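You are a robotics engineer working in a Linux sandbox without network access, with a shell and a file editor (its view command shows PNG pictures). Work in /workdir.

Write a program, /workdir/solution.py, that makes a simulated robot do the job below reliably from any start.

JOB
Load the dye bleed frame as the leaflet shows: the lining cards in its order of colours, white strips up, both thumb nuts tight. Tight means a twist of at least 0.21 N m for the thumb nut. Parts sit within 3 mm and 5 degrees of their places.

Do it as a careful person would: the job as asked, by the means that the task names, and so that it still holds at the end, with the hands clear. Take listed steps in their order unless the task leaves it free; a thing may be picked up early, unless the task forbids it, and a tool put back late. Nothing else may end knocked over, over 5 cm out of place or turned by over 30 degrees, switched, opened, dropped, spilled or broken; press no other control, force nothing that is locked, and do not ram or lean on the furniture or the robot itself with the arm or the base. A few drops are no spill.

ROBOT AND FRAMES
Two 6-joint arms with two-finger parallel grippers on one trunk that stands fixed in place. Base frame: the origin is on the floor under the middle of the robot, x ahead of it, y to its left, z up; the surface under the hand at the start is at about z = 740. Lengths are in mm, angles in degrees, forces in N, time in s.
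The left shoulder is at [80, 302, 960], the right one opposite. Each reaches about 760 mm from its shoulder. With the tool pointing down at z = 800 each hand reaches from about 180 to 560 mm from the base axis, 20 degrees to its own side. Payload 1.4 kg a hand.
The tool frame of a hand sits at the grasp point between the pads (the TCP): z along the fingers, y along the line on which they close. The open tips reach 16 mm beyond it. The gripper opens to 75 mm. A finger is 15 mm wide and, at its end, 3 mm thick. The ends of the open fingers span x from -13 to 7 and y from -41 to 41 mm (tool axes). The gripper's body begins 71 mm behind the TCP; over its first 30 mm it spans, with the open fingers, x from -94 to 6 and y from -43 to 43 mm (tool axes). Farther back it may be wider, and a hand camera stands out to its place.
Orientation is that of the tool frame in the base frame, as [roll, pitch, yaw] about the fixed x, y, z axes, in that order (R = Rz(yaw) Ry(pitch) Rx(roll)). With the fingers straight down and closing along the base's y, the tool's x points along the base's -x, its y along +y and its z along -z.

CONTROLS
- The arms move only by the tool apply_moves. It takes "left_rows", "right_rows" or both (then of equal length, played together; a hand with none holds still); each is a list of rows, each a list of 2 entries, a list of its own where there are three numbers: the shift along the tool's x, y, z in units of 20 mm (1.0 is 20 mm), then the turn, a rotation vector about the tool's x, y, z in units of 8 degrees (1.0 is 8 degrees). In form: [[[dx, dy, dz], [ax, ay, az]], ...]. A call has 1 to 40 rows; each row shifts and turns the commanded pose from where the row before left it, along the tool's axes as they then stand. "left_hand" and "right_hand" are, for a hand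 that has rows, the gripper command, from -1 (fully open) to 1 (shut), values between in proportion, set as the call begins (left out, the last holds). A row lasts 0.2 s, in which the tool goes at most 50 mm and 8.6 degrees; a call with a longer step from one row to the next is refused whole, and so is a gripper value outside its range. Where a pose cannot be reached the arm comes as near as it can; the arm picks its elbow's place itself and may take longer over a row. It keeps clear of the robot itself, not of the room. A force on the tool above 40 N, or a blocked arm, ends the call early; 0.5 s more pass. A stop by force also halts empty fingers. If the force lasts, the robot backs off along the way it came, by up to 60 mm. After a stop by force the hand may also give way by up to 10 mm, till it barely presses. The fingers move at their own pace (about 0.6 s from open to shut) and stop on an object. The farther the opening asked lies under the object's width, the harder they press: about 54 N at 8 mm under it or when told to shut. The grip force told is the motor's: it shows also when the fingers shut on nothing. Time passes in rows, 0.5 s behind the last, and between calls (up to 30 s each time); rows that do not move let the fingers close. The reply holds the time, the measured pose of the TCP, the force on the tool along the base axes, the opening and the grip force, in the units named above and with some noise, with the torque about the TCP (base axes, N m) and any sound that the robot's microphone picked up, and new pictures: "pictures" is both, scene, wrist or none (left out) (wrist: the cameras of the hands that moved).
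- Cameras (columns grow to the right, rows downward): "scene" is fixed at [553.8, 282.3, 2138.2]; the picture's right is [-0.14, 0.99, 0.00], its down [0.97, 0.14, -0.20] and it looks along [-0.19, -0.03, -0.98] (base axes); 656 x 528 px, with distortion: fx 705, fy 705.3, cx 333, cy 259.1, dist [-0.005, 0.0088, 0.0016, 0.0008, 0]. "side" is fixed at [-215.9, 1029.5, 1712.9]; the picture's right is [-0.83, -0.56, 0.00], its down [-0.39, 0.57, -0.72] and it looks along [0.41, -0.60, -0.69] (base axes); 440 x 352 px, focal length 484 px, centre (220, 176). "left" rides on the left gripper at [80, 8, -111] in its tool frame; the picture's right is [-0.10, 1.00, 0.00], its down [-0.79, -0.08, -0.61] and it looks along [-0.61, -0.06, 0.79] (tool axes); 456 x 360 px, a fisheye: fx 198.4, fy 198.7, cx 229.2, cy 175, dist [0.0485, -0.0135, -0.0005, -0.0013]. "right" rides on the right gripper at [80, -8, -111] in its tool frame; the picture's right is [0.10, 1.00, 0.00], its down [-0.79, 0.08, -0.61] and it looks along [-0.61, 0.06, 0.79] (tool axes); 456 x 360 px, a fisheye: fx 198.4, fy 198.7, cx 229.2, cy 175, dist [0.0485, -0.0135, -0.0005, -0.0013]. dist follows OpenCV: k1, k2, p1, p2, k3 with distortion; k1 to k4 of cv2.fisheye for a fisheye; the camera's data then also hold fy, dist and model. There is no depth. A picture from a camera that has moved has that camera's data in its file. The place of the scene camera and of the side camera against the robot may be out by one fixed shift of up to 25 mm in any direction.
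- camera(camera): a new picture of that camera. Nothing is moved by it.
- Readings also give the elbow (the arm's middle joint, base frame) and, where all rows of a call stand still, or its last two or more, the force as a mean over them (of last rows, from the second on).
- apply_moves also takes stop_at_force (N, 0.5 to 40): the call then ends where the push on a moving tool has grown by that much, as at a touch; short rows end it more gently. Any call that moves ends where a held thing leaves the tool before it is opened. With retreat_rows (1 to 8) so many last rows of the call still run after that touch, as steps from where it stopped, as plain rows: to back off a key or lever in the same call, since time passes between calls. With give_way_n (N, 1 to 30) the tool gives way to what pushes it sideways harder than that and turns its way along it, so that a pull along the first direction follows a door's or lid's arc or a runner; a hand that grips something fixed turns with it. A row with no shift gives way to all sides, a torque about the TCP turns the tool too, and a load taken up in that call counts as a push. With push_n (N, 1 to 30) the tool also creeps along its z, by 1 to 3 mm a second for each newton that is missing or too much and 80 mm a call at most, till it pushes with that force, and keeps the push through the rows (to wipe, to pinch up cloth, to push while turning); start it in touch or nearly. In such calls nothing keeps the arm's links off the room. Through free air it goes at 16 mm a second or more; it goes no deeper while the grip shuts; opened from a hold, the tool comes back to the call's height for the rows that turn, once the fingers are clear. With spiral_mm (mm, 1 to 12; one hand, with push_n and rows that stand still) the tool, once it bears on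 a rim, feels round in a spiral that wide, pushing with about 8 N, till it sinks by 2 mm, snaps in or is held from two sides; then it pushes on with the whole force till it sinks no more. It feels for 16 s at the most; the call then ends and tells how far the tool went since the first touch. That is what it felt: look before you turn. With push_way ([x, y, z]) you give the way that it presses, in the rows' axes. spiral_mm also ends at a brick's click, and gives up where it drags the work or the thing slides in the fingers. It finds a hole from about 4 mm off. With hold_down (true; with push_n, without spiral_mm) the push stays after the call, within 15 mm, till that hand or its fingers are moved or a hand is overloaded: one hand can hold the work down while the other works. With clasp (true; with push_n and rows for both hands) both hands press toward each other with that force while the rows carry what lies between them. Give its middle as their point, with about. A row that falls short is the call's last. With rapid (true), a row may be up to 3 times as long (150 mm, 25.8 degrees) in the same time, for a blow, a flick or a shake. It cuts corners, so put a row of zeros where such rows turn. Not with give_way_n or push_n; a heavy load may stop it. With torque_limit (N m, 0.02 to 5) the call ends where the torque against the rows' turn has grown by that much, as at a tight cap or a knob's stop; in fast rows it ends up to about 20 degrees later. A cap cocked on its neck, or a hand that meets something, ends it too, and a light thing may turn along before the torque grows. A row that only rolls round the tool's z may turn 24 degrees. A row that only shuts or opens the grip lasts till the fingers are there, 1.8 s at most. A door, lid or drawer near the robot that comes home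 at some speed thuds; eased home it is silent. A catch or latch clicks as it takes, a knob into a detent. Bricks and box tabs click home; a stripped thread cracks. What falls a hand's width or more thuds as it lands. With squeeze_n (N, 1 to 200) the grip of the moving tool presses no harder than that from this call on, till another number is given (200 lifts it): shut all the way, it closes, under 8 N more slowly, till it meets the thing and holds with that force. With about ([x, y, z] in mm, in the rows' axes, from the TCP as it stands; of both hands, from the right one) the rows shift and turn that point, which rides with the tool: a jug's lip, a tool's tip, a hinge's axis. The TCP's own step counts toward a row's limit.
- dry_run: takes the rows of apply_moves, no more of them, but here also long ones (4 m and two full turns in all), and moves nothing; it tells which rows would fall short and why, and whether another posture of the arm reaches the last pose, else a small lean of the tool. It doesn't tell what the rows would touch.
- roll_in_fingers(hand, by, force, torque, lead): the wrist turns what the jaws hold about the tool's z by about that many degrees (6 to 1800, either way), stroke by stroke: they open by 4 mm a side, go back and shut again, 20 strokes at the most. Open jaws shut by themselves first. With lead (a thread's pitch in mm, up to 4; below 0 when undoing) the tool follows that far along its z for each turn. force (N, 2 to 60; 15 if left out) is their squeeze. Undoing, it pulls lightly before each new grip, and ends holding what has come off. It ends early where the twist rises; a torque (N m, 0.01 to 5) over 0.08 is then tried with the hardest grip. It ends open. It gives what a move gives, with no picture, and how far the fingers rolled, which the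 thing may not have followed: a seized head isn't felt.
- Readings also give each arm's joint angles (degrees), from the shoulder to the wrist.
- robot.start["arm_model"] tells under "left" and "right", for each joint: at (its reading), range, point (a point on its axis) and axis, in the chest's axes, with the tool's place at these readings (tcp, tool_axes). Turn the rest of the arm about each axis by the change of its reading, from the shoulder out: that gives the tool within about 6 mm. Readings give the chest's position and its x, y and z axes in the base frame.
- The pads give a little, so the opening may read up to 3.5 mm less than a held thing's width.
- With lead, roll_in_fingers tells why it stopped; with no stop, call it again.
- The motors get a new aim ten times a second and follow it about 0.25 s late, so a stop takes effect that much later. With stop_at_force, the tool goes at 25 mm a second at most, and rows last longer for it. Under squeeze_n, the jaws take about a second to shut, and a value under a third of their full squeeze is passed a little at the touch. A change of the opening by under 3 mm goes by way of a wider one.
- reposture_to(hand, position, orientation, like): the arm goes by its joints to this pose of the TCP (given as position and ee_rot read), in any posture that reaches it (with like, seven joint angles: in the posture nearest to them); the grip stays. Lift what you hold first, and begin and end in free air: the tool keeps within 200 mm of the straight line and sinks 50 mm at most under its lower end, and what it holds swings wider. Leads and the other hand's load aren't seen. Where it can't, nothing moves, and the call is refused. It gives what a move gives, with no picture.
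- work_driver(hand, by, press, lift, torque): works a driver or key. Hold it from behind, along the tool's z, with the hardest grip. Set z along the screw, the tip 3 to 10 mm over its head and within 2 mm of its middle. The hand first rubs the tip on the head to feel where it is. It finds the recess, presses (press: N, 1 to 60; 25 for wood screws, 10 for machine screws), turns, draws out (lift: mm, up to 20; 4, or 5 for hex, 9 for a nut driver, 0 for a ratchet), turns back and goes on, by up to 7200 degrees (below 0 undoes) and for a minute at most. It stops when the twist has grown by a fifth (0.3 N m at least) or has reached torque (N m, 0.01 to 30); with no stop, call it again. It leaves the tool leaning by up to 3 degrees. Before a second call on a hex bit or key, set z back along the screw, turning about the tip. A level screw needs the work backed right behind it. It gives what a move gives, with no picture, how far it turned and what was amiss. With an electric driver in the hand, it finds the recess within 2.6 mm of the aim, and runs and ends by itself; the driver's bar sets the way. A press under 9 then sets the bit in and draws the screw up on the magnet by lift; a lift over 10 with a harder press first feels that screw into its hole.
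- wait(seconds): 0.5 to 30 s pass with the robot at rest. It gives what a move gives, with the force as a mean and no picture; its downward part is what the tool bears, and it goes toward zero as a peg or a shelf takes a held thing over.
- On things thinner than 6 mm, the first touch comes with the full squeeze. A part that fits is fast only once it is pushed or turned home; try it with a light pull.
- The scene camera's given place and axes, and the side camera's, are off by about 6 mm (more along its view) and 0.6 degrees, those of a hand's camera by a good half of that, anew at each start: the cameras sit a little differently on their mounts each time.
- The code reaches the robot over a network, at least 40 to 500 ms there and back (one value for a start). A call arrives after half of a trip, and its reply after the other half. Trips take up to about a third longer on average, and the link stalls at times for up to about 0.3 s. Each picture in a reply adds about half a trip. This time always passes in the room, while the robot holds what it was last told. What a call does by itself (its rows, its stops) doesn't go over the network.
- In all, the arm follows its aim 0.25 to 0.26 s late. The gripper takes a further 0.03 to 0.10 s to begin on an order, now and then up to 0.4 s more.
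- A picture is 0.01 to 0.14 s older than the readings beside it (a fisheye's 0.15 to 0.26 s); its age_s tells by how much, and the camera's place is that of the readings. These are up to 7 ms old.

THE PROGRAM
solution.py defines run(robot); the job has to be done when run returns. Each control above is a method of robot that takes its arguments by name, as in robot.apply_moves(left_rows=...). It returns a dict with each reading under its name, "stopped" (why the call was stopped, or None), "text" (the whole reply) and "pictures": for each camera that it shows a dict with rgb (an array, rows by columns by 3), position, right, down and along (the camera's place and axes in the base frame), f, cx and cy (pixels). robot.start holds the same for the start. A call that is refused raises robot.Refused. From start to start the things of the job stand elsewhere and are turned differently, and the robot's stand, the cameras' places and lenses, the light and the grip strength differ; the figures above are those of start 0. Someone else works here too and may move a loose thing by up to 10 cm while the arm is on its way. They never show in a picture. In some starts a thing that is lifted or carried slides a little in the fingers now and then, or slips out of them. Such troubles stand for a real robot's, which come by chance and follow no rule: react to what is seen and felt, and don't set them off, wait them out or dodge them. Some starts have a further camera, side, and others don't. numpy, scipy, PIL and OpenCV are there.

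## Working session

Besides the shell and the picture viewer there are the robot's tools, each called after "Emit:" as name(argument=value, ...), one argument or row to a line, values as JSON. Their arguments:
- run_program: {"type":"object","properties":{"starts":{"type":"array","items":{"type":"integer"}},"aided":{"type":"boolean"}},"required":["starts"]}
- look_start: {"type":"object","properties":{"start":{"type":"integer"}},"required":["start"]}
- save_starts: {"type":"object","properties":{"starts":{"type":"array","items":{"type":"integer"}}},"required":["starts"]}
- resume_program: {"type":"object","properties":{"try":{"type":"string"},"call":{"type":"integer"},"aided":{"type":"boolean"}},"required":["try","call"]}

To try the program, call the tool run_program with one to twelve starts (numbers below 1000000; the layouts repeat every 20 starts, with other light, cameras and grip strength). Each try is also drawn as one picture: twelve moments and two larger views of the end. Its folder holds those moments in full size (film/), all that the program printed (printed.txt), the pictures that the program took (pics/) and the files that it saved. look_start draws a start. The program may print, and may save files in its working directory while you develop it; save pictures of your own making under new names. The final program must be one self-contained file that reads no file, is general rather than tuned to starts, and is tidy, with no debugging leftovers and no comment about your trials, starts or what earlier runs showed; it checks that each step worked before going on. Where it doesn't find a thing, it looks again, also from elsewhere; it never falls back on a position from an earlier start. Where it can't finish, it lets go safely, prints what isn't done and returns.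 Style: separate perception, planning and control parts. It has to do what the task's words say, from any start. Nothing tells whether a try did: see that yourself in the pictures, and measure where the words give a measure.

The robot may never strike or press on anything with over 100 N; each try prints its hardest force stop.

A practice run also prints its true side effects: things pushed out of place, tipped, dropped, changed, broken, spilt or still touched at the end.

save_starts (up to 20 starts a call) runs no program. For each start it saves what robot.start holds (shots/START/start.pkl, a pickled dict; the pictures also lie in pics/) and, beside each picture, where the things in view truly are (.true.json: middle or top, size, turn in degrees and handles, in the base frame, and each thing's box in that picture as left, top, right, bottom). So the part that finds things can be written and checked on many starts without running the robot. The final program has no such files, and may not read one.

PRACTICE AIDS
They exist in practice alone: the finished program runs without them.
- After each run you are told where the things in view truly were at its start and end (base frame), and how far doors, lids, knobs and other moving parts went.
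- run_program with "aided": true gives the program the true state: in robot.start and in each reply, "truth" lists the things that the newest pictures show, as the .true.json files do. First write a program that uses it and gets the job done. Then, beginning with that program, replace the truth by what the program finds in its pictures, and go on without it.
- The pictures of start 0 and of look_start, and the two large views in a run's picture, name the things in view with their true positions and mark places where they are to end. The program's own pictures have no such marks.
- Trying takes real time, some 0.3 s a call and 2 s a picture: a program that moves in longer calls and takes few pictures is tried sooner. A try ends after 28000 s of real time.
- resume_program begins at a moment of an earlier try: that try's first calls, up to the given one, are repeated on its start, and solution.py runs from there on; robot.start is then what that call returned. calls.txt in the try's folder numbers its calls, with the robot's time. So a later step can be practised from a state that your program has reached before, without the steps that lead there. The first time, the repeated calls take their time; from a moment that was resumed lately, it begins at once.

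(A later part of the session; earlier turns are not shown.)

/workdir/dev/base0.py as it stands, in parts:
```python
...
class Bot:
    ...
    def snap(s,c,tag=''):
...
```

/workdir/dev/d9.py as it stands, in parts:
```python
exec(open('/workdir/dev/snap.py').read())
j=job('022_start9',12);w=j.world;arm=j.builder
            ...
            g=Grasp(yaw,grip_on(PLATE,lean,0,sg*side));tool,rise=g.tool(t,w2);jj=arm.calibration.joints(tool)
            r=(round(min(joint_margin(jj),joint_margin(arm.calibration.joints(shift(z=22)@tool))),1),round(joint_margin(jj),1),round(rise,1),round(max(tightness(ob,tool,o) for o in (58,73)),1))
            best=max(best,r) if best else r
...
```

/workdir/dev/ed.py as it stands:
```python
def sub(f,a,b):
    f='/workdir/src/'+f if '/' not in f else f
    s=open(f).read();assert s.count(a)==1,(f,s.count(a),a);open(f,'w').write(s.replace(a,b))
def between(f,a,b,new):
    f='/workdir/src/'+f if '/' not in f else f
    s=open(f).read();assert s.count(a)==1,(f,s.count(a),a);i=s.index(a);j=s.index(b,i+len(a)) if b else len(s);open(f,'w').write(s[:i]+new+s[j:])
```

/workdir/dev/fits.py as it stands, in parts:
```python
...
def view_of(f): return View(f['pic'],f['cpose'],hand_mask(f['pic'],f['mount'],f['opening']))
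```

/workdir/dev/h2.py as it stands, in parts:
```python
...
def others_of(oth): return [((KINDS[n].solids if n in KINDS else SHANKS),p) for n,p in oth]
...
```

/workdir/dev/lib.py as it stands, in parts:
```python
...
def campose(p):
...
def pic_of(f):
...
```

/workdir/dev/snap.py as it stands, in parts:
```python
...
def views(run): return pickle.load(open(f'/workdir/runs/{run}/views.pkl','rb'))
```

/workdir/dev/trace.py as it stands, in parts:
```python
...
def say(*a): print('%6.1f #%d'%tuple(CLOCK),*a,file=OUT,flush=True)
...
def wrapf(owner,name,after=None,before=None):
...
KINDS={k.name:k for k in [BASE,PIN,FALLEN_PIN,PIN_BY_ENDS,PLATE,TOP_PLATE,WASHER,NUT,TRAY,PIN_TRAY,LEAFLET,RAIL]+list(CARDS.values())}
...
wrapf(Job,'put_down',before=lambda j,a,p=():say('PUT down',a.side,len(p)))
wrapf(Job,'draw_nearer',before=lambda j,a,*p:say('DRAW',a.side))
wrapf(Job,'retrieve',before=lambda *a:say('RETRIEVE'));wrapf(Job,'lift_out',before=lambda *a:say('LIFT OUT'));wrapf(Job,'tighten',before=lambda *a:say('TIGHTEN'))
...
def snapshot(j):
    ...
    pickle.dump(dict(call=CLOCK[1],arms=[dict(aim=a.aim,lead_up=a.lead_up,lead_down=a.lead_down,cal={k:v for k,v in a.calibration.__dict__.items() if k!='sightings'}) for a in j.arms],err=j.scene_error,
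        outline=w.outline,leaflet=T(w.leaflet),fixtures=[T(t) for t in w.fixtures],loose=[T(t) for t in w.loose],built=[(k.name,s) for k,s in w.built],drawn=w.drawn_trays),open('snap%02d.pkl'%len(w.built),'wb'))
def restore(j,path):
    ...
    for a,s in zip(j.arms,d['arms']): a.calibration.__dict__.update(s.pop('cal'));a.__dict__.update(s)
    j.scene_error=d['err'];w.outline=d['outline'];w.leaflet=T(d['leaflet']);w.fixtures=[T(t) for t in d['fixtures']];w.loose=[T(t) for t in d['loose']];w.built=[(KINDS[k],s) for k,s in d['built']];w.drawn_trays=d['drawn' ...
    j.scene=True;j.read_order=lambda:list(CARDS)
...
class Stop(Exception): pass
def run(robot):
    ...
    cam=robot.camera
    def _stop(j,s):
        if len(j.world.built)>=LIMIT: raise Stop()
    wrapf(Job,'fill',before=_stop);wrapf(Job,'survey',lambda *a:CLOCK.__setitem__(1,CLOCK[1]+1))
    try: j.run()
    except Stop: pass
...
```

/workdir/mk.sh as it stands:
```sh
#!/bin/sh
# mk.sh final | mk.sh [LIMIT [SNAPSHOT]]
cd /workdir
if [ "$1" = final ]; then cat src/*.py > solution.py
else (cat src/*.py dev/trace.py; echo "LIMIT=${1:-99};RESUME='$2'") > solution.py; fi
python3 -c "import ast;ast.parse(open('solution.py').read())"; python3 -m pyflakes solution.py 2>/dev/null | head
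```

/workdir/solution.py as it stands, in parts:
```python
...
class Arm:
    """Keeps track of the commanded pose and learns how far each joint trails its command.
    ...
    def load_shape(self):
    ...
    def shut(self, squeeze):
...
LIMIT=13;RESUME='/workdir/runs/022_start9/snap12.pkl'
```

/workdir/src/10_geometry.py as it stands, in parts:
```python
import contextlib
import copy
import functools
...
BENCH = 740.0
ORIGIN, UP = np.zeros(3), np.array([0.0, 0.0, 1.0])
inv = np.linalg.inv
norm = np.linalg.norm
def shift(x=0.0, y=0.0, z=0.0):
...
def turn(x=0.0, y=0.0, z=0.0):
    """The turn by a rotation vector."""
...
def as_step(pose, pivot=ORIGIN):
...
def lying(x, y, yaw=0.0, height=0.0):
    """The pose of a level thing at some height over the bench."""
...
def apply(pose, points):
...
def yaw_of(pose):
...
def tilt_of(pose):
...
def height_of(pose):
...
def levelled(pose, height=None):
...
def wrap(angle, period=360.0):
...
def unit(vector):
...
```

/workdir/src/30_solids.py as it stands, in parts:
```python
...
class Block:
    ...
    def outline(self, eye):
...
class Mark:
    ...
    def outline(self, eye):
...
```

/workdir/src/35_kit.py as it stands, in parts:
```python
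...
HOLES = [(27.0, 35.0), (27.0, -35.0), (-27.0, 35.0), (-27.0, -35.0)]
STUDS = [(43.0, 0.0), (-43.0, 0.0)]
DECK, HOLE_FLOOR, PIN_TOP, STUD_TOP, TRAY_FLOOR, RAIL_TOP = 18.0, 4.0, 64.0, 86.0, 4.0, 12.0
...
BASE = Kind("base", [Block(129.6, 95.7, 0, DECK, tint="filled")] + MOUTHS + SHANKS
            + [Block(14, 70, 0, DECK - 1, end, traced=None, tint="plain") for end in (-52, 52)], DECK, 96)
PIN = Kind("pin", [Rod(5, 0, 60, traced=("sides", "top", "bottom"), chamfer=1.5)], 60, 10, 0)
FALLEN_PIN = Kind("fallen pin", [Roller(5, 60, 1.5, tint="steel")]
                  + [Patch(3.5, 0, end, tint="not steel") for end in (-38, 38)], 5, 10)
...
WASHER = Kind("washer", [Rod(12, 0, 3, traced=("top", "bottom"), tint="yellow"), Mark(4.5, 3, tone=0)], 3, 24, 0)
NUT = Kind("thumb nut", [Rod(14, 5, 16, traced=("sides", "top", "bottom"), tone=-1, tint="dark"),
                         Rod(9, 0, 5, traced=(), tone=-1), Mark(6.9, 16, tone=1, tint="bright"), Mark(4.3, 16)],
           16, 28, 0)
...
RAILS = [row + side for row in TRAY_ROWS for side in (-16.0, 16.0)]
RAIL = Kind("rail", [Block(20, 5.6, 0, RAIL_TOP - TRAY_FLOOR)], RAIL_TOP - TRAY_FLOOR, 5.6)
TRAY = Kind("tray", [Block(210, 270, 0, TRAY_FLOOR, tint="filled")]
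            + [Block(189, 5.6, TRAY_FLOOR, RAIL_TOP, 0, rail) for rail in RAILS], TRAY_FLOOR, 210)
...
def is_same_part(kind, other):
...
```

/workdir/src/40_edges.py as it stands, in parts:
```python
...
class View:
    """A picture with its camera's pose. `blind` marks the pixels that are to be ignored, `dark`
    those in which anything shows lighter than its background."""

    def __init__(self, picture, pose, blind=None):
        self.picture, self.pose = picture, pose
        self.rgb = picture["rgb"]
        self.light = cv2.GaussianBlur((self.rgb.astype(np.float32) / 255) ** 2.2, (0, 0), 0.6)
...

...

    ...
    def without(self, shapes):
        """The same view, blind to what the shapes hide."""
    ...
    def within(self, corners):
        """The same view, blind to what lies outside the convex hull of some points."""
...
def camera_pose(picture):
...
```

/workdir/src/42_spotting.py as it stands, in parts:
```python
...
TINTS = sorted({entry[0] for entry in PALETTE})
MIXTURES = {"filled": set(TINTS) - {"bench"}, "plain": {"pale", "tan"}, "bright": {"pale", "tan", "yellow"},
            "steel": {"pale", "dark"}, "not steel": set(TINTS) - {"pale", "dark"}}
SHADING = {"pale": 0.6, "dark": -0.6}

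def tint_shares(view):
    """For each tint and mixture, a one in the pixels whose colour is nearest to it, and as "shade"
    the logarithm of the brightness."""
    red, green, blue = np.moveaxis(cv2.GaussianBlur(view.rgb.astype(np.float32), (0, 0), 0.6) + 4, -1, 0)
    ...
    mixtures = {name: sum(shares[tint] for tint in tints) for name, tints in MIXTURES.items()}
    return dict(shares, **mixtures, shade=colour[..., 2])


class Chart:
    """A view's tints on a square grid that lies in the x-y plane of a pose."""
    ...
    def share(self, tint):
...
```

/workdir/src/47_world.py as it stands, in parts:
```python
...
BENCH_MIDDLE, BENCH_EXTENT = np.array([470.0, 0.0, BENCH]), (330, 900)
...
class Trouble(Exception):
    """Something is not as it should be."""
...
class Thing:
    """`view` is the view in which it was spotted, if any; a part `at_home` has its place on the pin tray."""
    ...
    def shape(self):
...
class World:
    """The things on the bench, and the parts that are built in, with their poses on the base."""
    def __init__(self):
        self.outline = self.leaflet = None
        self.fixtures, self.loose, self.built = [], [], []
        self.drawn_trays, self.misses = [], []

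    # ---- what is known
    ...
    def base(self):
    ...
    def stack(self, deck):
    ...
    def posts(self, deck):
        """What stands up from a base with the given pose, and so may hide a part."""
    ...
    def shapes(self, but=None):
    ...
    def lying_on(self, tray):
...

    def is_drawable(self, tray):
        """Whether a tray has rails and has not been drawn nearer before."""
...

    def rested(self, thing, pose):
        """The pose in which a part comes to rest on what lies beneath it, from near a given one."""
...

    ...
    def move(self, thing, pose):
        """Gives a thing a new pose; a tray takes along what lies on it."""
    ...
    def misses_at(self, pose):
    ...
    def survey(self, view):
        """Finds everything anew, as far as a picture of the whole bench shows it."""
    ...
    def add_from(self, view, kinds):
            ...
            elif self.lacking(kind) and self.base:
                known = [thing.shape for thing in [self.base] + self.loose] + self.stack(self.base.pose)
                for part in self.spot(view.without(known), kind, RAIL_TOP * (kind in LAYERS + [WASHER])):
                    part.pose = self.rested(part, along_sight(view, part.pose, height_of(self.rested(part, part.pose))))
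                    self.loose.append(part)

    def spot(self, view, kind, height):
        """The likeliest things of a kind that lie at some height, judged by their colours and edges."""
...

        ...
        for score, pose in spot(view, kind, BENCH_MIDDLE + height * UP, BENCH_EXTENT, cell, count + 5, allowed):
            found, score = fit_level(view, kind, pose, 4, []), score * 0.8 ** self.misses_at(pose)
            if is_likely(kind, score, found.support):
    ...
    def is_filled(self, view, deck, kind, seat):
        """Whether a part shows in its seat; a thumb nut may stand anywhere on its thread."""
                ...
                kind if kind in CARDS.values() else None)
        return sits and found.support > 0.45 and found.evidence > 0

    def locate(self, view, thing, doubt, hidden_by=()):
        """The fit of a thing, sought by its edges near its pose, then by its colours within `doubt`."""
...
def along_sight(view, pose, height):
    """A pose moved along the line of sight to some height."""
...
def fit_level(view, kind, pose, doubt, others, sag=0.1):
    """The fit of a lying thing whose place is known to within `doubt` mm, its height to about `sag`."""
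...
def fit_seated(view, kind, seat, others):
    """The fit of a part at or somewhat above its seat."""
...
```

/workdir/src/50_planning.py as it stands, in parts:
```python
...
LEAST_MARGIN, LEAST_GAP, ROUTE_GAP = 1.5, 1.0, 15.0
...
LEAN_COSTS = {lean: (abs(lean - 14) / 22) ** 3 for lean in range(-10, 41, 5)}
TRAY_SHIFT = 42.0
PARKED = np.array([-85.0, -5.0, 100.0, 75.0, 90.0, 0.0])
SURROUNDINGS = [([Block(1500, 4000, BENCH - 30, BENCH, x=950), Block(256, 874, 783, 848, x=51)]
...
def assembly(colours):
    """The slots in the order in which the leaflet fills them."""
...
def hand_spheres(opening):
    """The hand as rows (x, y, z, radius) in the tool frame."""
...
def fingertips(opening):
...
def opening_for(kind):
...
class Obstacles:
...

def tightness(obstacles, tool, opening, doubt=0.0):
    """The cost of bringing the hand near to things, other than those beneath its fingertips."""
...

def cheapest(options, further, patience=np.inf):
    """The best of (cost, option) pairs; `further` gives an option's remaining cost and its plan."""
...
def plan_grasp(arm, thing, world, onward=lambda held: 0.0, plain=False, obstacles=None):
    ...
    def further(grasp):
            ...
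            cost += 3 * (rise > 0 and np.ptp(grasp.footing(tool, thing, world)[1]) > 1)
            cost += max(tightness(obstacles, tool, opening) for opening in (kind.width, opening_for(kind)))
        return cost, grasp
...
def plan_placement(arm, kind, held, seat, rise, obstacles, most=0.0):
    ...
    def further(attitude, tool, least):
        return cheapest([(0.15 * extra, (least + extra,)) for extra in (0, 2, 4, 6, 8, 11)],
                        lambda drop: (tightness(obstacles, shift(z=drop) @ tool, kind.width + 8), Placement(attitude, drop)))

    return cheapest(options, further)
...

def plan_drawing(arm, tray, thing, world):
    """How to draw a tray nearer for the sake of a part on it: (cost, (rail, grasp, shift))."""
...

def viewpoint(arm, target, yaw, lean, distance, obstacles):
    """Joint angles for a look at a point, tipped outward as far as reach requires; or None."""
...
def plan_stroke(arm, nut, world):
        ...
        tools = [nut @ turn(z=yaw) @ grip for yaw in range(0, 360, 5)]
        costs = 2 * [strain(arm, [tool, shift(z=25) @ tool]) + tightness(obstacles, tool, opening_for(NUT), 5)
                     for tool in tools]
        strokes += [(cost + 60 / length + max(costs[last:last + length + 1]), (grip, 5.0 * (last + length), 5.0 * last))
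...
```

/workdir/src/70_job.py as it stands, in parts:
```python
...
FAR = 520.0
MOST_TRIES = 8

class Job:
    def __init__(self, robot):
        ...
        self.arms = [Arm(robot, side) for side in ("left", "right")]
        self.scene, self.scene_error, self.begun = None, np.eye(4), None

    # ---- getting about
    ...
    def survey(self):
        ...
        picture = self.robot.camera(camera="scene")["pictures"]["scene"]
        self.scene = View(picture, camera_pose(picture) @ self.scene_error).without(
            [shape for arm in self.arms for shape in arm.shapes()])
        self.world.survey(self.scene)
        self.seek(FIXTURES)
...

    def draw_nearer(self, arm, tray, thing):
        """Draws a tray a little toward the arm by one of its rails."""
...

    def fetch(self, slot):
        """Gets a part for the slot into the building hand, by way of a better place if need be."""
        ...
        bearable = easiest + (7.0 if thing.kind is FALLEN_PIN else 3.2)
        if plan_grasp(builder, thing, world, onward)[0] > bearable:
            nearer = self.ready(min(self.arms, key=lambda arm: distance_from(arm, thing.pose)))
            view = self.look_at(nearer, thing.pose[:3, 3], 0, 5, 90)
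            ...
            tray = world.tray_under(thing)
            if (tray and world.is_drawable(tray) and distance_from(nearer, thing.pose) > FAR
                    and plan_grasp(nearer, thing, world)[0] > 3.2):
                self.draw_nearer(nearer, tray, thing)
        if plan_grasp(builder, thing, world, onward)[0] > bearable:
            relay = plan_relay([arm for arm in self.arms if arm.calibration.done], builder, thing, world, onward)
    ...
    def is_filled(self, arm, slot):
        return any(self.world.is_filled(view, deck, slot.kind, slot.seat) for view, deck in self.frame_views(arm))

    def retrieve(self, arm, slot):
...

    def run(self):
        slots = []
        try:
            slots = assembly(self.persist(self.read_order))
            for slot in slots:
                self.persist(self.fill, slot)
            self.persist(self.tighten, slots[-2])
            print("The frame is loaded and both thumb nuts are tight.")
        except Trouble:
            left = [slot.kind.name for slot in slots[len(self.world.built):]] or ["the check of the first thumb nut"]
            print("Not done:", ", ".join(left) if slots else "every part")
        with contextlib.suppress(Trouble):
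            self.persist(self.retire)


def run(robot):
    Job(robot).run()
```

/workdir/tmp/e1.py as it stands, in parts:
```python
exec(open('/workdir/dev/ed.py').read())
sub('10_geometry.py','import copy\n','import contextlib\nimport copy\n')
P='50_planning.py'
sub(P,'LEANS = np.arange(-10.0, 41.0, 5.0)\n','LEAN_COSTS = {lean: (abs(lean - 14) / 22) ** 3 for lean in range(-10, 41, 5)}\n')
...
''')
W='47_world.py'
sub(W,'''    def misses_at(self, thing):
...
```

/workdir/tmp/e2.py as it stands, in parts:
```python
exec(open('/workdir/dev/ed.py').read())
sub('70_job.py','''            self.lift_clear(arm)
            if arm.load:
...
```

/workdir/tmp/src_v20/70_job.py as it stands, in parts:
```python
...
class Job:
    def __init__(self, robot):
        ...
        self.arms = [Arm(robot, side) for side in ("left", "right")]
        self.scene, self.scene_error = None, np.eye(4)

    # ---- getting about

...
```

```bash
cd /workdir && python3 - <<'E'
exec(open('dev/ed.py').read())
P='50_planning.py'
between(P,'def tightness(','def cheapest(','''def tightness(obstacles, tool, openings, doubt=0.0):
    """The cost of bringing the hand near to things, other than those beneath its fingertips."""
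    level = apply(tool, fingertips(openings[0]))[:, 2].min() + 0.6
    gap = min(obstacles.gap(hand_spheres(opening), tool, level) for opening in openings) - doubt
    return 5 / gap if gap > LEAST_GAP else np.inf


''')
sub(P,"cost += max(tightness(obstacles, tool, opening) for opening in (kind.width, opening_for(kind)))","cost += tightness(obstacles, tool, [kind.width, opening_for(kind)])")
sub(P,'''        return cheapest([(0.15 * extra, (least + extra,)) for extra in (0, 2, 4, 6, 8, 11)],
                        lambda drop: (tightness(obstacles, shift(z=drop) @ tool, kind.width + 8), Placement(attitude, drop)))
''','''        return cheapest([(0.15 * extra, (least + extra,)) for extra in (0, 2, 4, 6, 8, 11)], lambda drop: (
            tightness(obstacles, shift(z=drop) @ tool, [kind.width + 8]), Placement(attitude, drop)))
''')
sub(P,'''        costs = 2 * [strain(arm, [tool, shift(z=25) @ tool]) + tightness(obstacles, tool, opening_for(NUT), 5)
''','''        costs = 2 * [strain(arm, [tool, shift(z=25) @ tool]) + tightness(obstacles, tool, [opening_for(NUT)], 5)
''')
E
sed -i 's/max(tightness(ob,tool,o) for o in (58,73))/tightness(ob,tool,(58,73))/' dev/d9.py; python3 dev/d9.py | head -7; ls dev; head -30 dev/far.py 2>/dev/null
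```

```text
easiest 2.7908534086565684
0 591 inf None inf None
15 576 inf None inf None
30 561 8.234479891813212 yaw 180 lean 10 side 8 off -1 11.361605943606563 yaw 0 lean 20 side -10 off -2
45 546 3.323469330606279 yaw 180 lean 10 side 6 off -1 6.1876540783287055 yaw 0 lean 20 side -6 off -2
60 531 2.431510462408065 yaw 180 lean 10 side 4 off -1 5.249671371728992 yaw 0 lean 20 side -4 off -2
80 511 1.542575642411359 yaw 0 lean 15 side 0 off -1 4.351763733304276 yaw 0 lean 20 side 0 off -2
an1.py
an2.py
an3.py
an4.py
an5.py
an6.py
an7.py
an8.py
base0.py
c1.py
c10.py
c11.py
c12.py
c2.py
c3.py
c4.py
c5.py
c6.py
c7.py
c8.py
c9.py
cam0.py
caught.py
d9.py
drops.py
e1.py
e2.py
e3.py
e4.py
ed.py
fit0.py
fits.py
h1.py
h2.py
h3.py
h4.py
h5.py
h6.py
kin1.py
lib.py
lint.py
mont.py
p1.py
p2.py
p3.py
plan1.py
plan2.py
q1.py
q10.py
q2.py
q3.py
q4.py
q5.py
q6.py
q7.py
q8.py
q9.py
s1.py
s2.py
s3.py
snap.py
t1.py
t2.py
t3.py
t4.py
t5.py
t6.py
trace.py
v.py
x0.py
x1.py
x2.py
x3.py
x4.py
x5.py
x6.py
```

```bash
cd /workdir && python3 - <<'E'
exec(open('dev/ed.py').read())
P='50_planning.py'
between(P,'def plan_drawing(','def viewpoint(','''def ways_nearer(arm, thing):
    """Shifts that bring a thing nearer to an arm, the best first."""
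    inward = np.r_[unit(mirrored(arm.side, shift(*SHOULDER))[:2, 3] - thing.pose[:2, 3]), 0]
    return [apply(turn(z=angle), length * inward) for length in (70, 50) for angle in (0, 15, -15, 30, -30, 45, -45)]


def plan_slide(arm, tray, ways, world):
    """How to slide a tray by the first of some shifts that has room: (rail, grasp, shift), or None."""
    riders = [tray] + world.lying_on(tray)
    others = Obstacles([shape for shape in world.shapes() if not any(shape[1] is rider.pose for rider in riders)])
    rim = np.insert(tray.kind.solids[0].outline(1000 * UP)[::4, :3], 3, 0, axis=1)
    free = [way for way in ways
            if all(others.gap(rim, shift(*share * way) @ tray.pose, BENCH + 1) > 5 for share in (0.35, 0.7, 1.0))]
    obstacles = Obstacles(world.shapes(but=tray))

    def further(rail):
        cost, grasp = plan_grasp(arm, rail, world, plain=True, obstacles=obstacles)
        if grasp:
            cost += strain(arm, [shift(*free[0]) @ grasp.tool(rail, world)[0]])
        return cost, (rail, grasp, free[0])

    rails = [(np.hypot(along, across / 3) / 40, (Thing(RAIL, tray.pose @ shift(along, across, TRAY_FLOOR)),))
             for along in span(75, 25) for across in RAILS]
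    return cheapest(rails, further)[1] if free else None


''')
sub(P,'TRAY_SHIFT = 42.0\n','')
W='47_world.py'
between(W,'    def is_drawable(','    def rested(','')
sub(W,'''        self.fixtures, self.loose, self.built = [], [], []
        self.drawn_trays, self.misses = [], []
''','''        self.fixtures, self.loose, self.built, self.misses = [], [], [], []
''')
J='70_job.py'
between(J,'    def draw_nearer(','    def fetch(','''    def slide(self, arm, tray, ways):
        """Slides a tray by one of its rails, by the first of some shifts that has room."""
        world = self.world
        view = self.look_at(arm, tray.pose[:3, 3], 0, 5, 150)
        found = view and world.locate(view, tray, 25)
        if not found:
            return
        world.move(tray, levelled(found.pose, 0.0))
        plan = plan_slide(arm, tray, ways, world)
        if not plan:
            return
        rail, grasp, way = plan
        arm.open(opening_for(RAIL))
        self.go(arm, arm.calibration.joints(shift(z=20) @ grasp.tool(rail, world)[0]))
        found = world.locate(arm.look(), tray, 5) or found
        rail.pose = levelled(found.pose, 0.0) @ inv(tray.pose) @ rail.pose
        self.close_on(arm, rail, grasp, height_of(found.pose))
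        start = arm.pose
        self.drawn.setdefault(tray, (arm, tray.pose[:3, 3]))
        arm.glide(shift(*way) @ start, 4, in_touch=True)
        arm.open(opening_for(RAIL))
        world.move(tray, levelled(arm.pose @ inv(start) @ tray.pose, 0.0))
        arm.rise(25)

    def push_back(self, tray):
        """Returns a tray that was drawn nearer to where it stood."""
        arm, place = self.drawn[tray]
        self.survey()
        way = place - tray.pose[:3, 3]
        if norm(way) > 25:
            self.slide(arm, tray, [share * way for share in (1.1, 0.7)])
            if norm(place - tray.pose[:3, 3]) > 35:
                raise Trouble("a tray is not back in its place")

''')
sub(J,'''            if (tray and world.is_drawable(tray) and distance_from(nearer, thing.pose) > FAR
                    and plan_grasp(nearer, thing, world)[0] > 3.2):
                self.draw_nearer(nearer, tray, thing)
''','''            if (tray and tray.kind is TRAY and tray not in self.drawn and distance_from(nearer, thing.pose) > FAR
                    and plan_grasp(nearer, thing, world)[0] > 4.0):
                self.slide(nearer, tray, ways_nearer(nearer, thing))
''')
sub(J,'''        self.scene, self.scene_error, self.begun = None, np.eye(4), None
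''','''        self.scene, self.scene_error = None, np.eye(4)
        self.begun, self.drawn = None, {}
''')
between(J,'    def run(self):','\n\ndef run(robot)','''    def run(self):
        steps = {}
        try:
            slots = assembly(self.persist(self.read_order))
            steps = {f"step {number}, the {slot.kind.name}": (self.fill, slot) for number, slot in enumerate(slots, 1)}
            steps["the check of the first thumb nut"] = self.tighten, slots[-2]
            for name in list(steps):
                self.persist(*steps[name])
                del steps[name]
            print("The frame is loaded and both thumb nuts are tight.")
        except Trouble:
            print("Not done:", "; ".join(steps) or "everything")
        for step in [(self.retire,)] + [(self.push_back, tray) for tray in self.drawn] + [(self.retire,)]:
            try:
                self.persist(*step)
            except Trouble:
                print("Not done: tidying up")
''')
sub('10_geometry.py','import contextlib\n','')
T='dev/trace.py'
sub(T,"wrapf(Job,'draw_nearer',before=lambda j,a,*p:say('DRAW',a.side))","wrapf(Job,'slide',before=lambda j,a,*p:say('DRAW',a.side))")
sub(T,",drawn=w.drawn_trays","");sub(T,"w.drawn_trays=d['drawn'];","");sub('dev/snap.py',"w.drawn_trays=d['drawn'];","")
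sub(T,"    def _stop(j,s):\n        if len(j.world.built)>=LIMIT: raise Stop()","    def _stop(j,s):\n        if len(j.world.built)>=LIMIT:\n            for t in j.drawn: j.persist(j.push_back,t)\n            raise Stop()")
E
python3 dev/lint.py; ./mk.sh 13 /workdir/runs/022_start9/snap12.pkl
```

```text
undefined set()
unused set()
unknown attrs set()
unread attrs {'force'}
long [466, 615, 1066, 1136, 1211, 1256, 1295, 1411, 1511, 1989] lines 2311
```

Emit:
resume_program(
  try="022_start9",
  call=545,
  aided=true,
)

```text
start 9: the program ran to its end; ended at 2150 s after 902 calls; force stops 0; side effects: none; picture: runs/024_start9/film.png
truly, at the start (base frame, mm): frame base middle [596.0, 193.0, 783.0], turned 89.0 degrees; red lining card middle [493.0, -117.0, 753.0], turned -88.0 degrees; acrylic plate middle [441.0, 424.0, 755.0], turned -72.0 degrees; green lining card middle [388.0, -11.0, 753.0], turned -88.0 degrees; acrylic plate middle [408.0, 528.0, 755.0], turned -72.0 degrees; yellow lining card middle [488.0, -7.0, 753.0], turned -88.0 degrees; acrylic plate middle [536.0, 454.0, 755.0], turned -72.0 degrees; acrylic plate middle [632.0, 484.0, 755.0], turned -72.0 degrees; purple lining card middle [393.0, -121.0, 753.0], turned -88.0 degrees; guide pin middle [479.0, 299.0, 774.0], turned -87.0 degrees; guide pin middle [481.0, 256.0, 774.0], turned -87.0 degrees; guide pin middle [484.0, 212.0, 774.0], turned -87.0 degrees; acrylic plate middle [503.0, 559.0, 755.0], turned -72.0 degrees; guide pin middle [486.0, 168.0, 774.0], turned -87.0 degrees; brass washer middle [434.0, 261.0, 753.0], turned -87.0 degrees; brass washer middle [437.0, 201.0, 753.0], turned -87.0 degrees
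truly, at the end (base frame, mm): frame base middle [596.0, 193.0, 783.0], turned 89.0 degrees; acrylic plate middle [596.0, 194.0, 761.0], turned 89.0 degrees; acrylic plate middle [595.0, 193.0, 770.0], turned 88.0 degrees; acrylic plate middle [594.0, 193.0, 779.0], turned 89.0 degrees; acrylic plate middle [594.0, 192.0, 796.0], turned -92.0 degrees; purple lining card middle [597.0, 193.0, 792.0], turned -91.0 degrees; guide pin middle [561.0, 221.0, 774.0], turned -1.0 degrees; guide pin middle [631.0, 219.0, 774.0], turned -16.0 degrees; guide pin middle [559.0, 167.0, 774.0], turned -13.0 degrees; acrylic plate middle [595.0, 193.0, 788.0], turned 88.0 degrees; guide pin middle [630.0, 166.0, 774.0], turned -122.0 degrees; brass washer middle [597.0, 236.0, 809.0], turned -75.0 degrees; brass washer middle [595.0, 150.0, 809.0], turned -124.0 degrees; pressure plate middle [596.0, 193.0, 803.0], turned -91.0 degrees; thumb nut middle [595.0, 150.0, 818.0], turned 141.0 degrees; thumb nut middle [597.0, 236.0, 818.0], turned 54.0 degrees
The frame is loaded and both thumb nuts are tight.
```

```bash
cd /workdir; grep "FILL\|CAUGHT\|NOT DOWN\|NOT FILLED\|SLID\|TROUBLE\|FORCE\|TEXT\|PUT\|DRAW\|RETRIEVE\|TIGHTEN\|survey\|pick" runs/024_start9/out.txt | cut -c1-110; grep "twist" runs/024_start9/out.txt | cut -c1-100 | awk 'NR%4==0'
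```

```text
 819.6 #545 === FILL 12 plate
 824.4 #547 DRAW left
 851.0 #560 pick left plate [567.53 460.75 752.  ]
 912.9 #612 === FILL 13 top plate
 925.1 #615 DRAW right
 949.4 #627 pick right top plate [536.08 -87.29 752.  ]
 966.5 #638 PUT down right 16
 978.5 #646 pick left top plate [337.37 -75.55 752.  ]
1048.1 #698 === FILL 14 washer
1053.8 #701   NOT FILLED
1057.6 #703   NOT FILLED
1063.5 #705   NOT FILLED
1063.5 #705 RETRIEVE
1088.4 #713 pick left washer [424.42 251.62 752.  ]
1108.2 #724     SLID from sup 0.26 ev -6
1108.2 #724 PUT down left 25
1118.3 #731 pick left washer [352.38 119.73 740.  ]
1178.9 #785 === FILL 15 washer
1178.9 #785 pick left washer [418.9  197.28 752.  ]
1219.1 #816 === FILL 16 thumb nut
1219.1 #816 pick left thumb nut [330.46 292.88 740.  ]
1255.3 #842   CAUGHT 86.0 thumb nut
1273.5 #859 TIGHTEN
1636.0 #1104 === FILL 17 thumb nut
1636.0 #1104 pick left thumb nut [594.22 309.4  740.  ]
1673.2 #1133   CAUGHT 86.0 thumb nut
1687.6 #1146 TIGHTEN
2054.8 #1393 TIGHTEN
2088.0 #1418 survey [('tray', 429, -97, 0), ('tray', 457, 482, 0), ('pin t', 447, 220, 0), ('base', 585, 180, 
2088.0 #1419 DRAW left
2115.3 #1431 survey [('tray', 429, -97, 0), ('tray', 505, 501, 0), ('pin t', 447, 220, 0), ('base', 585, 180, 
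2115.3 #1432 DRAW right
1341.8 #900    twist left 5.7 turned 120 False 0.09 0.06
1404.1 #936    twist left 3.8 turned 120 False 0.04 0.05 0.10 0.06 0.09 0.05
1477.7 #988    twist left 2.4 turned 120 False 0.02 0.07 0.06 0.10 0.06 0.09
1550.2 #1039    twist left 0.6 turned 120 False 0.06 0.07 0.05 0.10 0.05 0.09
1624.5 #1094    twist left -1.3 turned 20 True 0.89
1733.3 #1174    twist left 7.1 turned 100 False 0.09
1786.9 #1203    twist left 5.0 turned 100 False 0.04
1844.6 #1238    twist left 3.3 turned 100 False 0.06 0.06 0.06 0.04 0.10
1909.7 #1284    twist left 1.3 turned 100 False 0.02 0.06 0.01 0.02 0.02
1971.3 #1327    twist left 0.3 turned 100 False 0.04 0.04 0.02 0.11 0.01
2043.3 #1384    twist left -2.3 turned 35 True 0.40 0.43 0.42 0.38 0.34 0.35 0.46
```

```bash
cd /workdir && cat > dev/f1.py <<'E'
exec(open('/workdir/dev/h2.py').read().split("if __name__")[0])
rows=[];ims=[]
for r in sorted(glob.glob('/workdir/runs/022_*')):
    run=r.split('/')[-1];V,F=views(run);deck={};done=set()
    for n,tag,vi,kn,p0,p1,oth in F:
        if tag=='level' and kn=='base': deck[vi]=p1
        if tag=='seated' and kn=='pin' and vi not in done:
            done.add(vi);D=deck[vi];v=view_of(V[vi]);T=V[vi][7];T=T['things'] if isinstance(T,dict) else T
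            b=[t for t in T if t['name']=='frame base'][0];B=lying(*b['centre'][:2],yaw_of(D)+wrap(b['yaw']-yaw_of(D),180))
            pins=[apply(inv(B),t['centre']) for t in T if 'pin' in t['name']]
            full=[any(norm(p[:2]-h)<4 and abs(p[2]-34)<3 for p in pins) for h in HOLES]
            for h,f in zip(HOLES,full):
                w=World();w.built=[(PIN,shift(*g,4)) for g,ff in zip(HOLES,full) if ff and g!=h]
                seat=D@shift(*h,4);found=fit_seated(v,PIN,seat,w.posts(D)+[(BASE.solids,D)])
                miss=as_step(inv(seat)@along_sight(v,found.pose,max(height_of(seat),height_of(found.pose))))
                sits=np.abs(miss[:2]).max()<3.5 and miss[2]<6 and norm(miss[3:5])<6
                vv=v.without(w.posts(D));ch=Chart(vv,D@shift(*h,DECK),(14,14),1.0);rad=norm(apply(inv(D@shift(*h,DECK)),ch.points)[...,:2],axis=-1)
                sh=ch.share('shade');inn=(rad<3.6)&ch.seen;out=(rad>7.5)&(rad<12)&ch.seen
                rows.append((run[9:],n,f,sits,found.support,found.evidence,inn.sum(),np.median(sh[inn])-np.percentile(sh[out],70) if inn.sum()>5 and out.sum()>5 else np.nan))
pickle.dump(rows,open('/workdir/tmp/f1.pkl','wb'))
for f in (True,False):
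    R=[r for r in rows if r[2]==f];A=np.array([r[3:] for r in R],float);print(f,len(R));print(np.nanpercentile(A,[0,5,25,50,75,95,100],axis=0).T)
print([ (r[0],r[1],round(r[4],2),round(r[5]),round(r[7],2)) for r in rows if not r[2] and r[3] and r[4]>0.35])
print([ (r[0],r[1],r[3],round(r[4],2),round(r[5]),round(r[7],2)) for r in rows if r[2] and not( r[3] and r[4]>0.55)])
E
python3 dev/f1.py
```

```text
True 131
[[ 0.    1.    1.    1.    1.    1.    1.  ]
 [ 0.    0.58  0.77  0.85  0.93  1.    1.  ]
 [-1.46  2.38  8.07 11.34 18.96 25.75 30.7 ]
 [ 0.    1.5  37.   37.   37.   37.   37.  ]
 [-1.54 -0.9  -0.56 -0.43 -0.32 -0.21 -0.08]]
False 109
[[  0.     0.     1.     1.     1.     1.     1.  ]
 [  0.     0.02   0.14   0.2    0.27   0.39   0.62]
 [-12.69 -11.57  -9.04  -7.04  -4.25   0.    10.96]
 [  0.    15.2   37.    37.    37.    37.    37.  ]
 [ -1.99  -1.6   -1.3   -1.14  -0.94  -0.73  -0.54]]
[('19', 22, np.float64(0.61), 11, np.float32(-0.65)), ('19', 28, np.float64(0.37), -1, np.float32(-1.02)), ('19', 43, np.float64(0.39), -2, np.float32(-0.96)), ('19', 61, np.float64(0.47), 0, np.float32(-0.99)), ('19', 61, np.float64(0.38), -4, np.float32(-1.33)), ('4', 23, np.float64(0.62), 0, np.float32(-1.16)), ('6', 28, np.float64(0.42), 2, np.float32(-0.73))]
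[('1', 22, np.True_, np.float64(0.49), -1, np.float32(-0.34)), ('12', 47, np.True_, 0.0, 0, nan), ('5', 34, np.True_, np.float64(0.51), 1, np.float32(-0.46)), ('5', 67, np.True_, 0.0, 0, nan), ('7', 22, np.False_, np.float64(0.83), 11, np.float32(-0.3)), ('7', 48, np.True_, np.float64(0.46), -1, np.float32(-0.34)), ('9', 49, np.False_, np.float64(0.85), 16, np.float32(-0.44))]
```

```bash
cd /workdir && cat > dev/f2.py <<'E'
exec(open('/workdir/dev/h2.py').read().split("if __name__")[0])
R=collections.defaultdict(list)
for r in sorted(glob.glob('/workdir/runs/02[024]_*')):
    run=r.split('/')[-1]
    try: V,F=views(run)
    except Exception: continue
    deck={};first=True
    for n,tag,vi,kn,p0,p1,oth in F:
        if tag=='level' and kn=='base': deck[vi]=p1
        if tag=='seated' and kn in('top plate','washer','thumb nut') and vi in deck:
            D=deck[vi];v=view_of(V[vi]);oth=others_of(oth);k=KINDS[kn]
            f=fit_seated(v,k,p0,oth);R[kn+' present'].append((f.support,f.evidence,run[4:],n))
            tests={'top plate':[(WASHER,68),(NUT,71)],'washer':[(NUT,71)],'thumb nut':[]}[kn]
            for k2,z in tests:
                for s in STUDS:
                    seat=D@shift(*s,z);f=fit_seated(v,k2,seat,oth);miss=as_step(inv(seat)@along_sight(v,f.pose,max(height_of(seat),height_of(f.pose))))
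                    if np.abs(miss[:2]).max()<3.5 and miss[2]<{NUT:14}.get(k2,3.5): R[k2.name+' absent'].append((f.support,f.evidence,run[4:],n))
for k,x in R.items():
    x.sort();print(k,len(x),np.percentile([a[0] for a in x],[0,10,50,90,100]),[(round(float(a[0]),2),round(a[1]),a[2][5:],a[3]) for a in (x[:6] if 'pres' in k else x[-6:])])
E
python3 dev/f2.py
```

```text
top plate present 9 [0.71 0.76 0.8  0.87 0.92] [(0.71, 41, '13', 373), (0.77, 55, '9', 57), (0.79, 66, '1', 317), (0.8, 61, '7', 407), (0.8, 57, '12', 350), (0.82, 70, '8', 285)]
thumb nut absent 91 [0.   0.05 0.17 0.24 0.39] [(0.25, -10, '5', 336), (0.25, -12, '8', 285), (0.28, -12, '7', 437), (0.29, -11, '13', 373), (0.3, -10, '13', 390), (0.39, -4, '19', 397)]
washer present 43 [0.1  0.15 0.26 0.67 0.86] [(0.1, -13, '9', 63), (0.11, -13, '5', 367), (0.13, -12, '5', 385), (0.13, -12, '5', 394), (0.15, -12, '5', 349), (0.15, -12, '5', 340)]
thumb nut present 51 [0.28 0.42 0.7  0.83 0.94] [(0.28, -7, '7', 547), (0.35, -5, '7', 566), (0.36, -3, '7', 542), (0.4, 0, '7', 552), (0.41, -1, '7', 535), (0.42, 1, '7', 559)]
```

```bash
cd /workdir && ls runs/022_start19/pics/*scene.png runs/019_start0/pics/*scene.png runs/019_start2/pics/*scene.png | tr '\n' ' '; cat > dev/g1.py <<'E'
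exec(open('/workdir/dev/lib.py').read())
ims=[]
for run,k in (('022_start19',2),('019_start0',None),('019_start2',None)):
    fs=sorted(glob.glob(f'/workdir/runs/{run}/pics/*scene.png'));f1=fs[k] if k else [f for f in fs if '179_' in f or '406_' in f][0]
    a,b=(cv2.GaussianBlur(cv2.imread(f).astype(np.float32),(0,0),0.7) for f in (fs[1],f1))
    d=np.log(b+20)-np.log(a+20);print(run,fs[1][-14:],f1[-14:],np.median(d,axis=(0,1)),np.percentile(norm(d,axis=2),[50,90,99]))
    d=norm(d-np.median(d,axis=(0,1)),axis=2)
    ims.append(np.vstack([cv2.imread(f1)[130:400,60:600],cv2.cvtColor((d*600).clip(0,255).astype(np.uint8),cv2.COLOR_GRAY2BGR)[130:400,60:600]]))
cv2.imwrite('/workdir/tmp/a.png',np.hstack(ims))
E
python3 dev/g1.py
```

```text
runs/019_start0/pics/000_scene.png runs/019_start0/pics/007_scene.png runs/019_start0/pics/114_scene.png runs/019_start0/pics/178_scene.png runs/019_start0/pics/179_scene.png runs/019_start2/pics/000_scene.png runs/019_start2/pics/007_scene.png runs/019_start2/pics/129_scene.png runs/019_start2/pics/406_scene.png runs/022_start19/pics/000_scene.png runs/022_start19/pics/006_scene.png runs/022_start19/pics/094_scene.png runs/022_start19/pics/128_scene.png runs/022_start19/pics/148_scene.png runs/022_start19/pics/164_scene.png runs/022_start19/pics/171_scene.png 022_start19 /006_scene.png /094_scene.png [0. 0. 0.] [0.02 0.05 0.21]
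019_start0 /007_scene.png /179_scene.png [0. 0. 0.] [0.02 0.07 0.5 ]
019_start2 /007_scene.png /406_scene.png [0. 0. 0.] [0.03 0.08 0.47]
```

View /workdir/tmp/a.png

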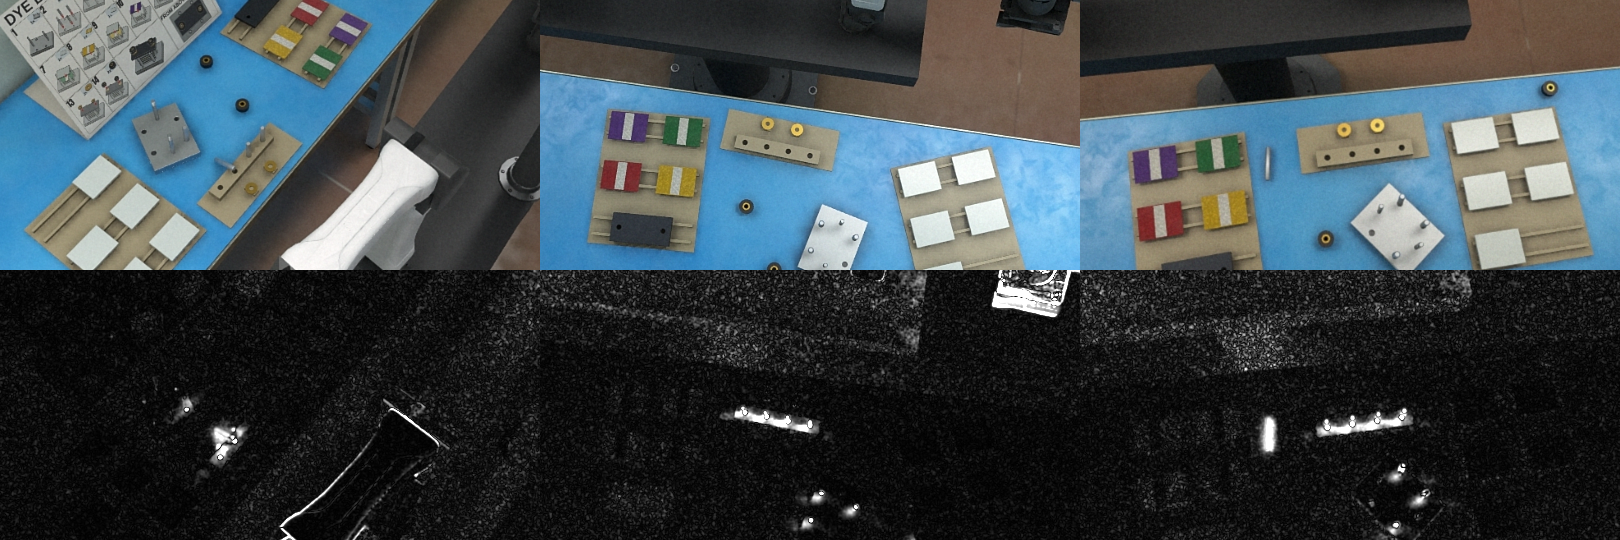

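```bash
cd /workdir && cat > dev/g1.py <<'E'
exec(open('/workdir/dev/lib.py').read())
fs=sorted(glob.glob(f'/workdir/runs/019_start0/pics/*scene.png'))
a,b=(cv2.GaussianBlur(cv2.imread(f).astype(np.float32),(0,0),0.7) for f in (fs[1],fs[4]))
d=norm(np.log(b+20)-np.log(a+20),axis=2)
cv2.imwrite('/workdir/tmp/a.png',np.hstack([cv2.imread(fs[4]),cv2.cvtColor((d*400).clip(0,255).astype(np.uint8),cv2.COLOR_GRAY2BGR)])[150:])
E
python3 dev/g1.py; grep -h "TROUBLE\|FILL" runs/019_start0/out.txt | head -12
```

```text
  80.5 #24 === FILL 0 pin
 144.0 #73 === FILL 1 pin
 169.5 #87 !!! TROUBLE the left arm was stopped: stopped in row 1 (left hand): the held thing left the tool; the commanded pose is now the measured one
 176.9 #92 === FILL 1 pin
 221.7 #117 === FILL 2 pin
 261.1 #145 === FILL 3 pin
 261.1 #145 !!! TROUBLE no pin is to be seen
 268.0 #149 === FILL 3 pin
 268.0 #149 !!! TROUBLE no pin is to be seen
 268.0 #150 === FILL 3 pin
 268.0 #150 !!! TROUBLE no pin is to be seen
```

View /workdir/tmp/a.png

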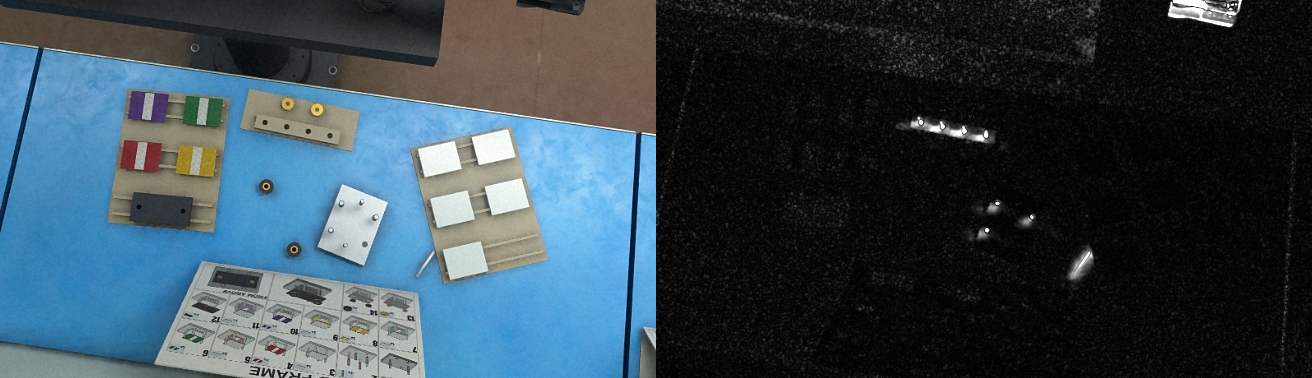

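```bash
cd /workdir && python3 - <<'E'
exec(open('dev/ed.py').read())
Ed='40_edges.py'
sub(Ed,'''    those in which anything shows lighter than its background."""

    def __init__(self, picture, pose, blind=None):
        self.picture, self.pose = picture, pose
''','''    those in which anything shows lighter than its background. A fixed camera's view may have an
    `earlier` picture to compare with."""

    def __init__(self, picture, pose, blind=None, earlier=None):
        self.picture, self.pose, self.earlier = picture, pose, earlier
''')
S='42_spotting.py'
sub(S,''',
            "steel": {"pale", "dark"}, "not steel": set(TINTS) - {"pale", "dark"}}''',''',
            "steel": {"pale", "dark"}}''')
sub(S,'''    the logarithm of the brightness."""''','''    the logarithm of the brightness. Steel mirrors what is around it, so it is better told by
    what has changed since an earlier picture."""''')
sub(S,'''    return dict(shares, **mixtures, shade=colour[..., 2])
''','''    if view.earlier:
        now, then = (np.log(cv2.GaussianBlur(picture["rgb"].astype(np.float32), (0, 0), 0.6) + 20)
                     for picture in (view.picture, view.earlier))
        mixtures["steel"] = (4 * norm(now - then - np.median(now - then, axis=(0, 1)), axis=2) - 0.4).clip(0, 1)
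    return {**shares, **mixtures, "not steel": 1 - mixtures["steel"], "shade": colour[..., 2]}
''')
W='47_world.py'
sub(W,'''                known = [thing.shape for thing in [self.base] + self.loose] + self.stack(self.base.pose)
''','''                known = [thing.shape for thing in [self.base] + self.loose
                         if not (kind is FALLEN_PIN and view.earlier) or is_same_part(thing.kind, kind)]
                known += self.stack(self.base.pose)
''')
sub(W,'score * 0.8 ** self.misses_at(pose)','score * 0.7 ** self.misses_at(pose)')
sub(W,'''        return sits and found.support > 0.45 and found.evidence > 0
''','''        return sits and found.support > {PIN: 0.55, WASHER: 0.38, NUT: 0.3}[kind] and (kind is not PIN or found.evidence > 1)
''')
J='70_job.py'
sub(J,'''        self.scene = View(picture, camera_pose(picture) @ self.scene_error).without(
            [shape for arm in self.arms for shape in arm.shapes()])
''','''        self.scene = View(picture, camera_pose(picture) @ self.scene_error, earlier=self.first_picture).without(
            [shape for arm in self.arms for shape in arm.shapes()])
        self.first_picture = self.first_picture or picture
''')
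sub(J,'''        self.scene, self.scene_error = None, np.eye(4)
''','''        self.scene, self.first_picture, self.scene_error = None, None, np.eye(4)
''')
sub(J,'''        return any(self.world.is_filled(view, deck, slot.kind, slot.seat) for view, deck in self.frame_views(arm))
''','''        votes = [self.world.is_filled(view, deck, slot.kind, slot.seat) for view, deck in self.frame_views(arm)]
        return 2 * sum(votes) >= max(1, len(votes))
''')
sub(J,'''        if plan_grasp(builder, thing, world, onward)[0] > bearable:
            relay''','''        leaning = thing.kind is FALLEN_PIN and tilt_of(thing.pose) > 3
        if leaning or plan_grasp(builder, thing, world, onward)[0] > bearable:
            relay''')
sub(J,'MOST_TRIES = 8','MOST_TRIES = 10')
E
cat > dev/g2.py <<'E'
exec(open('/workdir/dev/lib.py').read())
ims=[]
for run,k in (('022_start19',2),('019_start0',4),('019_start0',2),('019_start2',3)):
    fs=sorted(glob.glob(f'/workdir/runs/{run}/pics/*scene.png'));a,b=pic_of(fs[1]),pic_of(fs[k])
    w=World();w.survey(View(a,campose(a)));v=View(b,campose(b),earlier=a)
    for t in [t for t in w.loose if t.kind is PIN]: w.loose.remove(t)
    v=v.within(np.c_[w.outline,np.full(len(w.outline),BENCH)]).without([w.leaflet.shape])
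    R=[]
    for score,pose in spot(v,FALLEN_PIN,BENCH_MIDDLE,BENCH_EXTENT,1.5,5):
        f=fit_level(v,FALLEN_PIN,pose,4,[]);R.append('%.2f*%.2f=%.2f (%.0f %.0f)'%(score,f.support,score*(.2+f.support),*pose[:2,3]))
    print(run,R)
E
python3 dev/g2.py
```

```text
022_start19 ['0.55*0.64=0.46 (448 260)', '0.42*0.45=0.27 (428 286)', '0.30*0.51=0.21 (554 252)', '0.26*0.55=0.19 (430 234)', '0.18*0.37=0.10 (434 316)']
019_start0 ['0.70*0.79=0.69 (556 460)', '0.52*0.53=0.38 (330 128)', '0.49*0.58=0.38 (334 172)', '0.49*0.57=0.37 (336 218)', '0.37*0.46=0.24 (330 96)']
019_start0 ['0.70*0.77=0.68 (556 460)', '0.50*0.51=0.36 (336 219)', '0.45*0.67=0.40 (335 183)', '0.34*0.59=0.27 (468 280)', '0.29*0.48=0.19 (340 250)']
019_start2 ['0.64*0.79=0.63 (335 63)', '0.53*0.51=0.38 (340 177)', '0.48*0.53=0.35 (332 274)', '0.43*0.40=0.26 (330 243)', '0.42*0.32=0.22 (320 303)']
```

```bash
cd /workdir && cat > dev/pindrop.py <<'E'


# ---- harness: drop pins on their way
DROP=dict(armed=False,done=set(),rng=None)
def _arm_drop(j,arm,slot,bias):
    n=len(j.world.built)
    if slot.kind is PIN and n in (0,2,3) and n not in DROP['done']: DROP['done'].add(n);DROP['armed']=True
wrapf(Job,'approach',before=_arm_drop)
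_follow=Arm.follow
def follow(s,path,in_touch=False):
    if DROP['armed'] and s.load:
        DROP['armed']=False
        rng=DROP['rng']=DROP['rng'] or np.random.default_rng(int(abs(s.joints.sum())*1e4)%100000)
        k=max(1,int(len(path)*rng.uniform(0.15,1.0)));_follow(s,path[:k]);say('DROP at',s.load_shape[1][:3,3])
        s.open(s.opening+6);s.shut(200);raise Trouble('dropped on purpose')
    _follow(s,path,in_touch)
Arm.follow=follow
MAXT=16
def _truth_pins(j):
    T=j.arms[0].robot.camera(camera='scene').get('truth') or [];T=T['things'] if isinstance(T,dict) else T
    say('   true pins',[(t['centre'],t['yaw'],t['tilt']) for t in T if 'pin' in t['name'] and t['tilt']>8],'est',[(t.pose[:3,3].round().tolist(),round(yaw_of(t.pose)),round(tilt_of(t.pose))) for t in j.world.loose if t.kind is FALLEN_PIN])
wrapf(Job,'survey',lambda r,j:DROP['done'] and _truth_pins(j))
E
./mk.sh 4; cat dev/pindrop.py >> solution.py; python3 -c "import ast;ast.parse(open('solution.py').read())"
```

```text
(no output)
```

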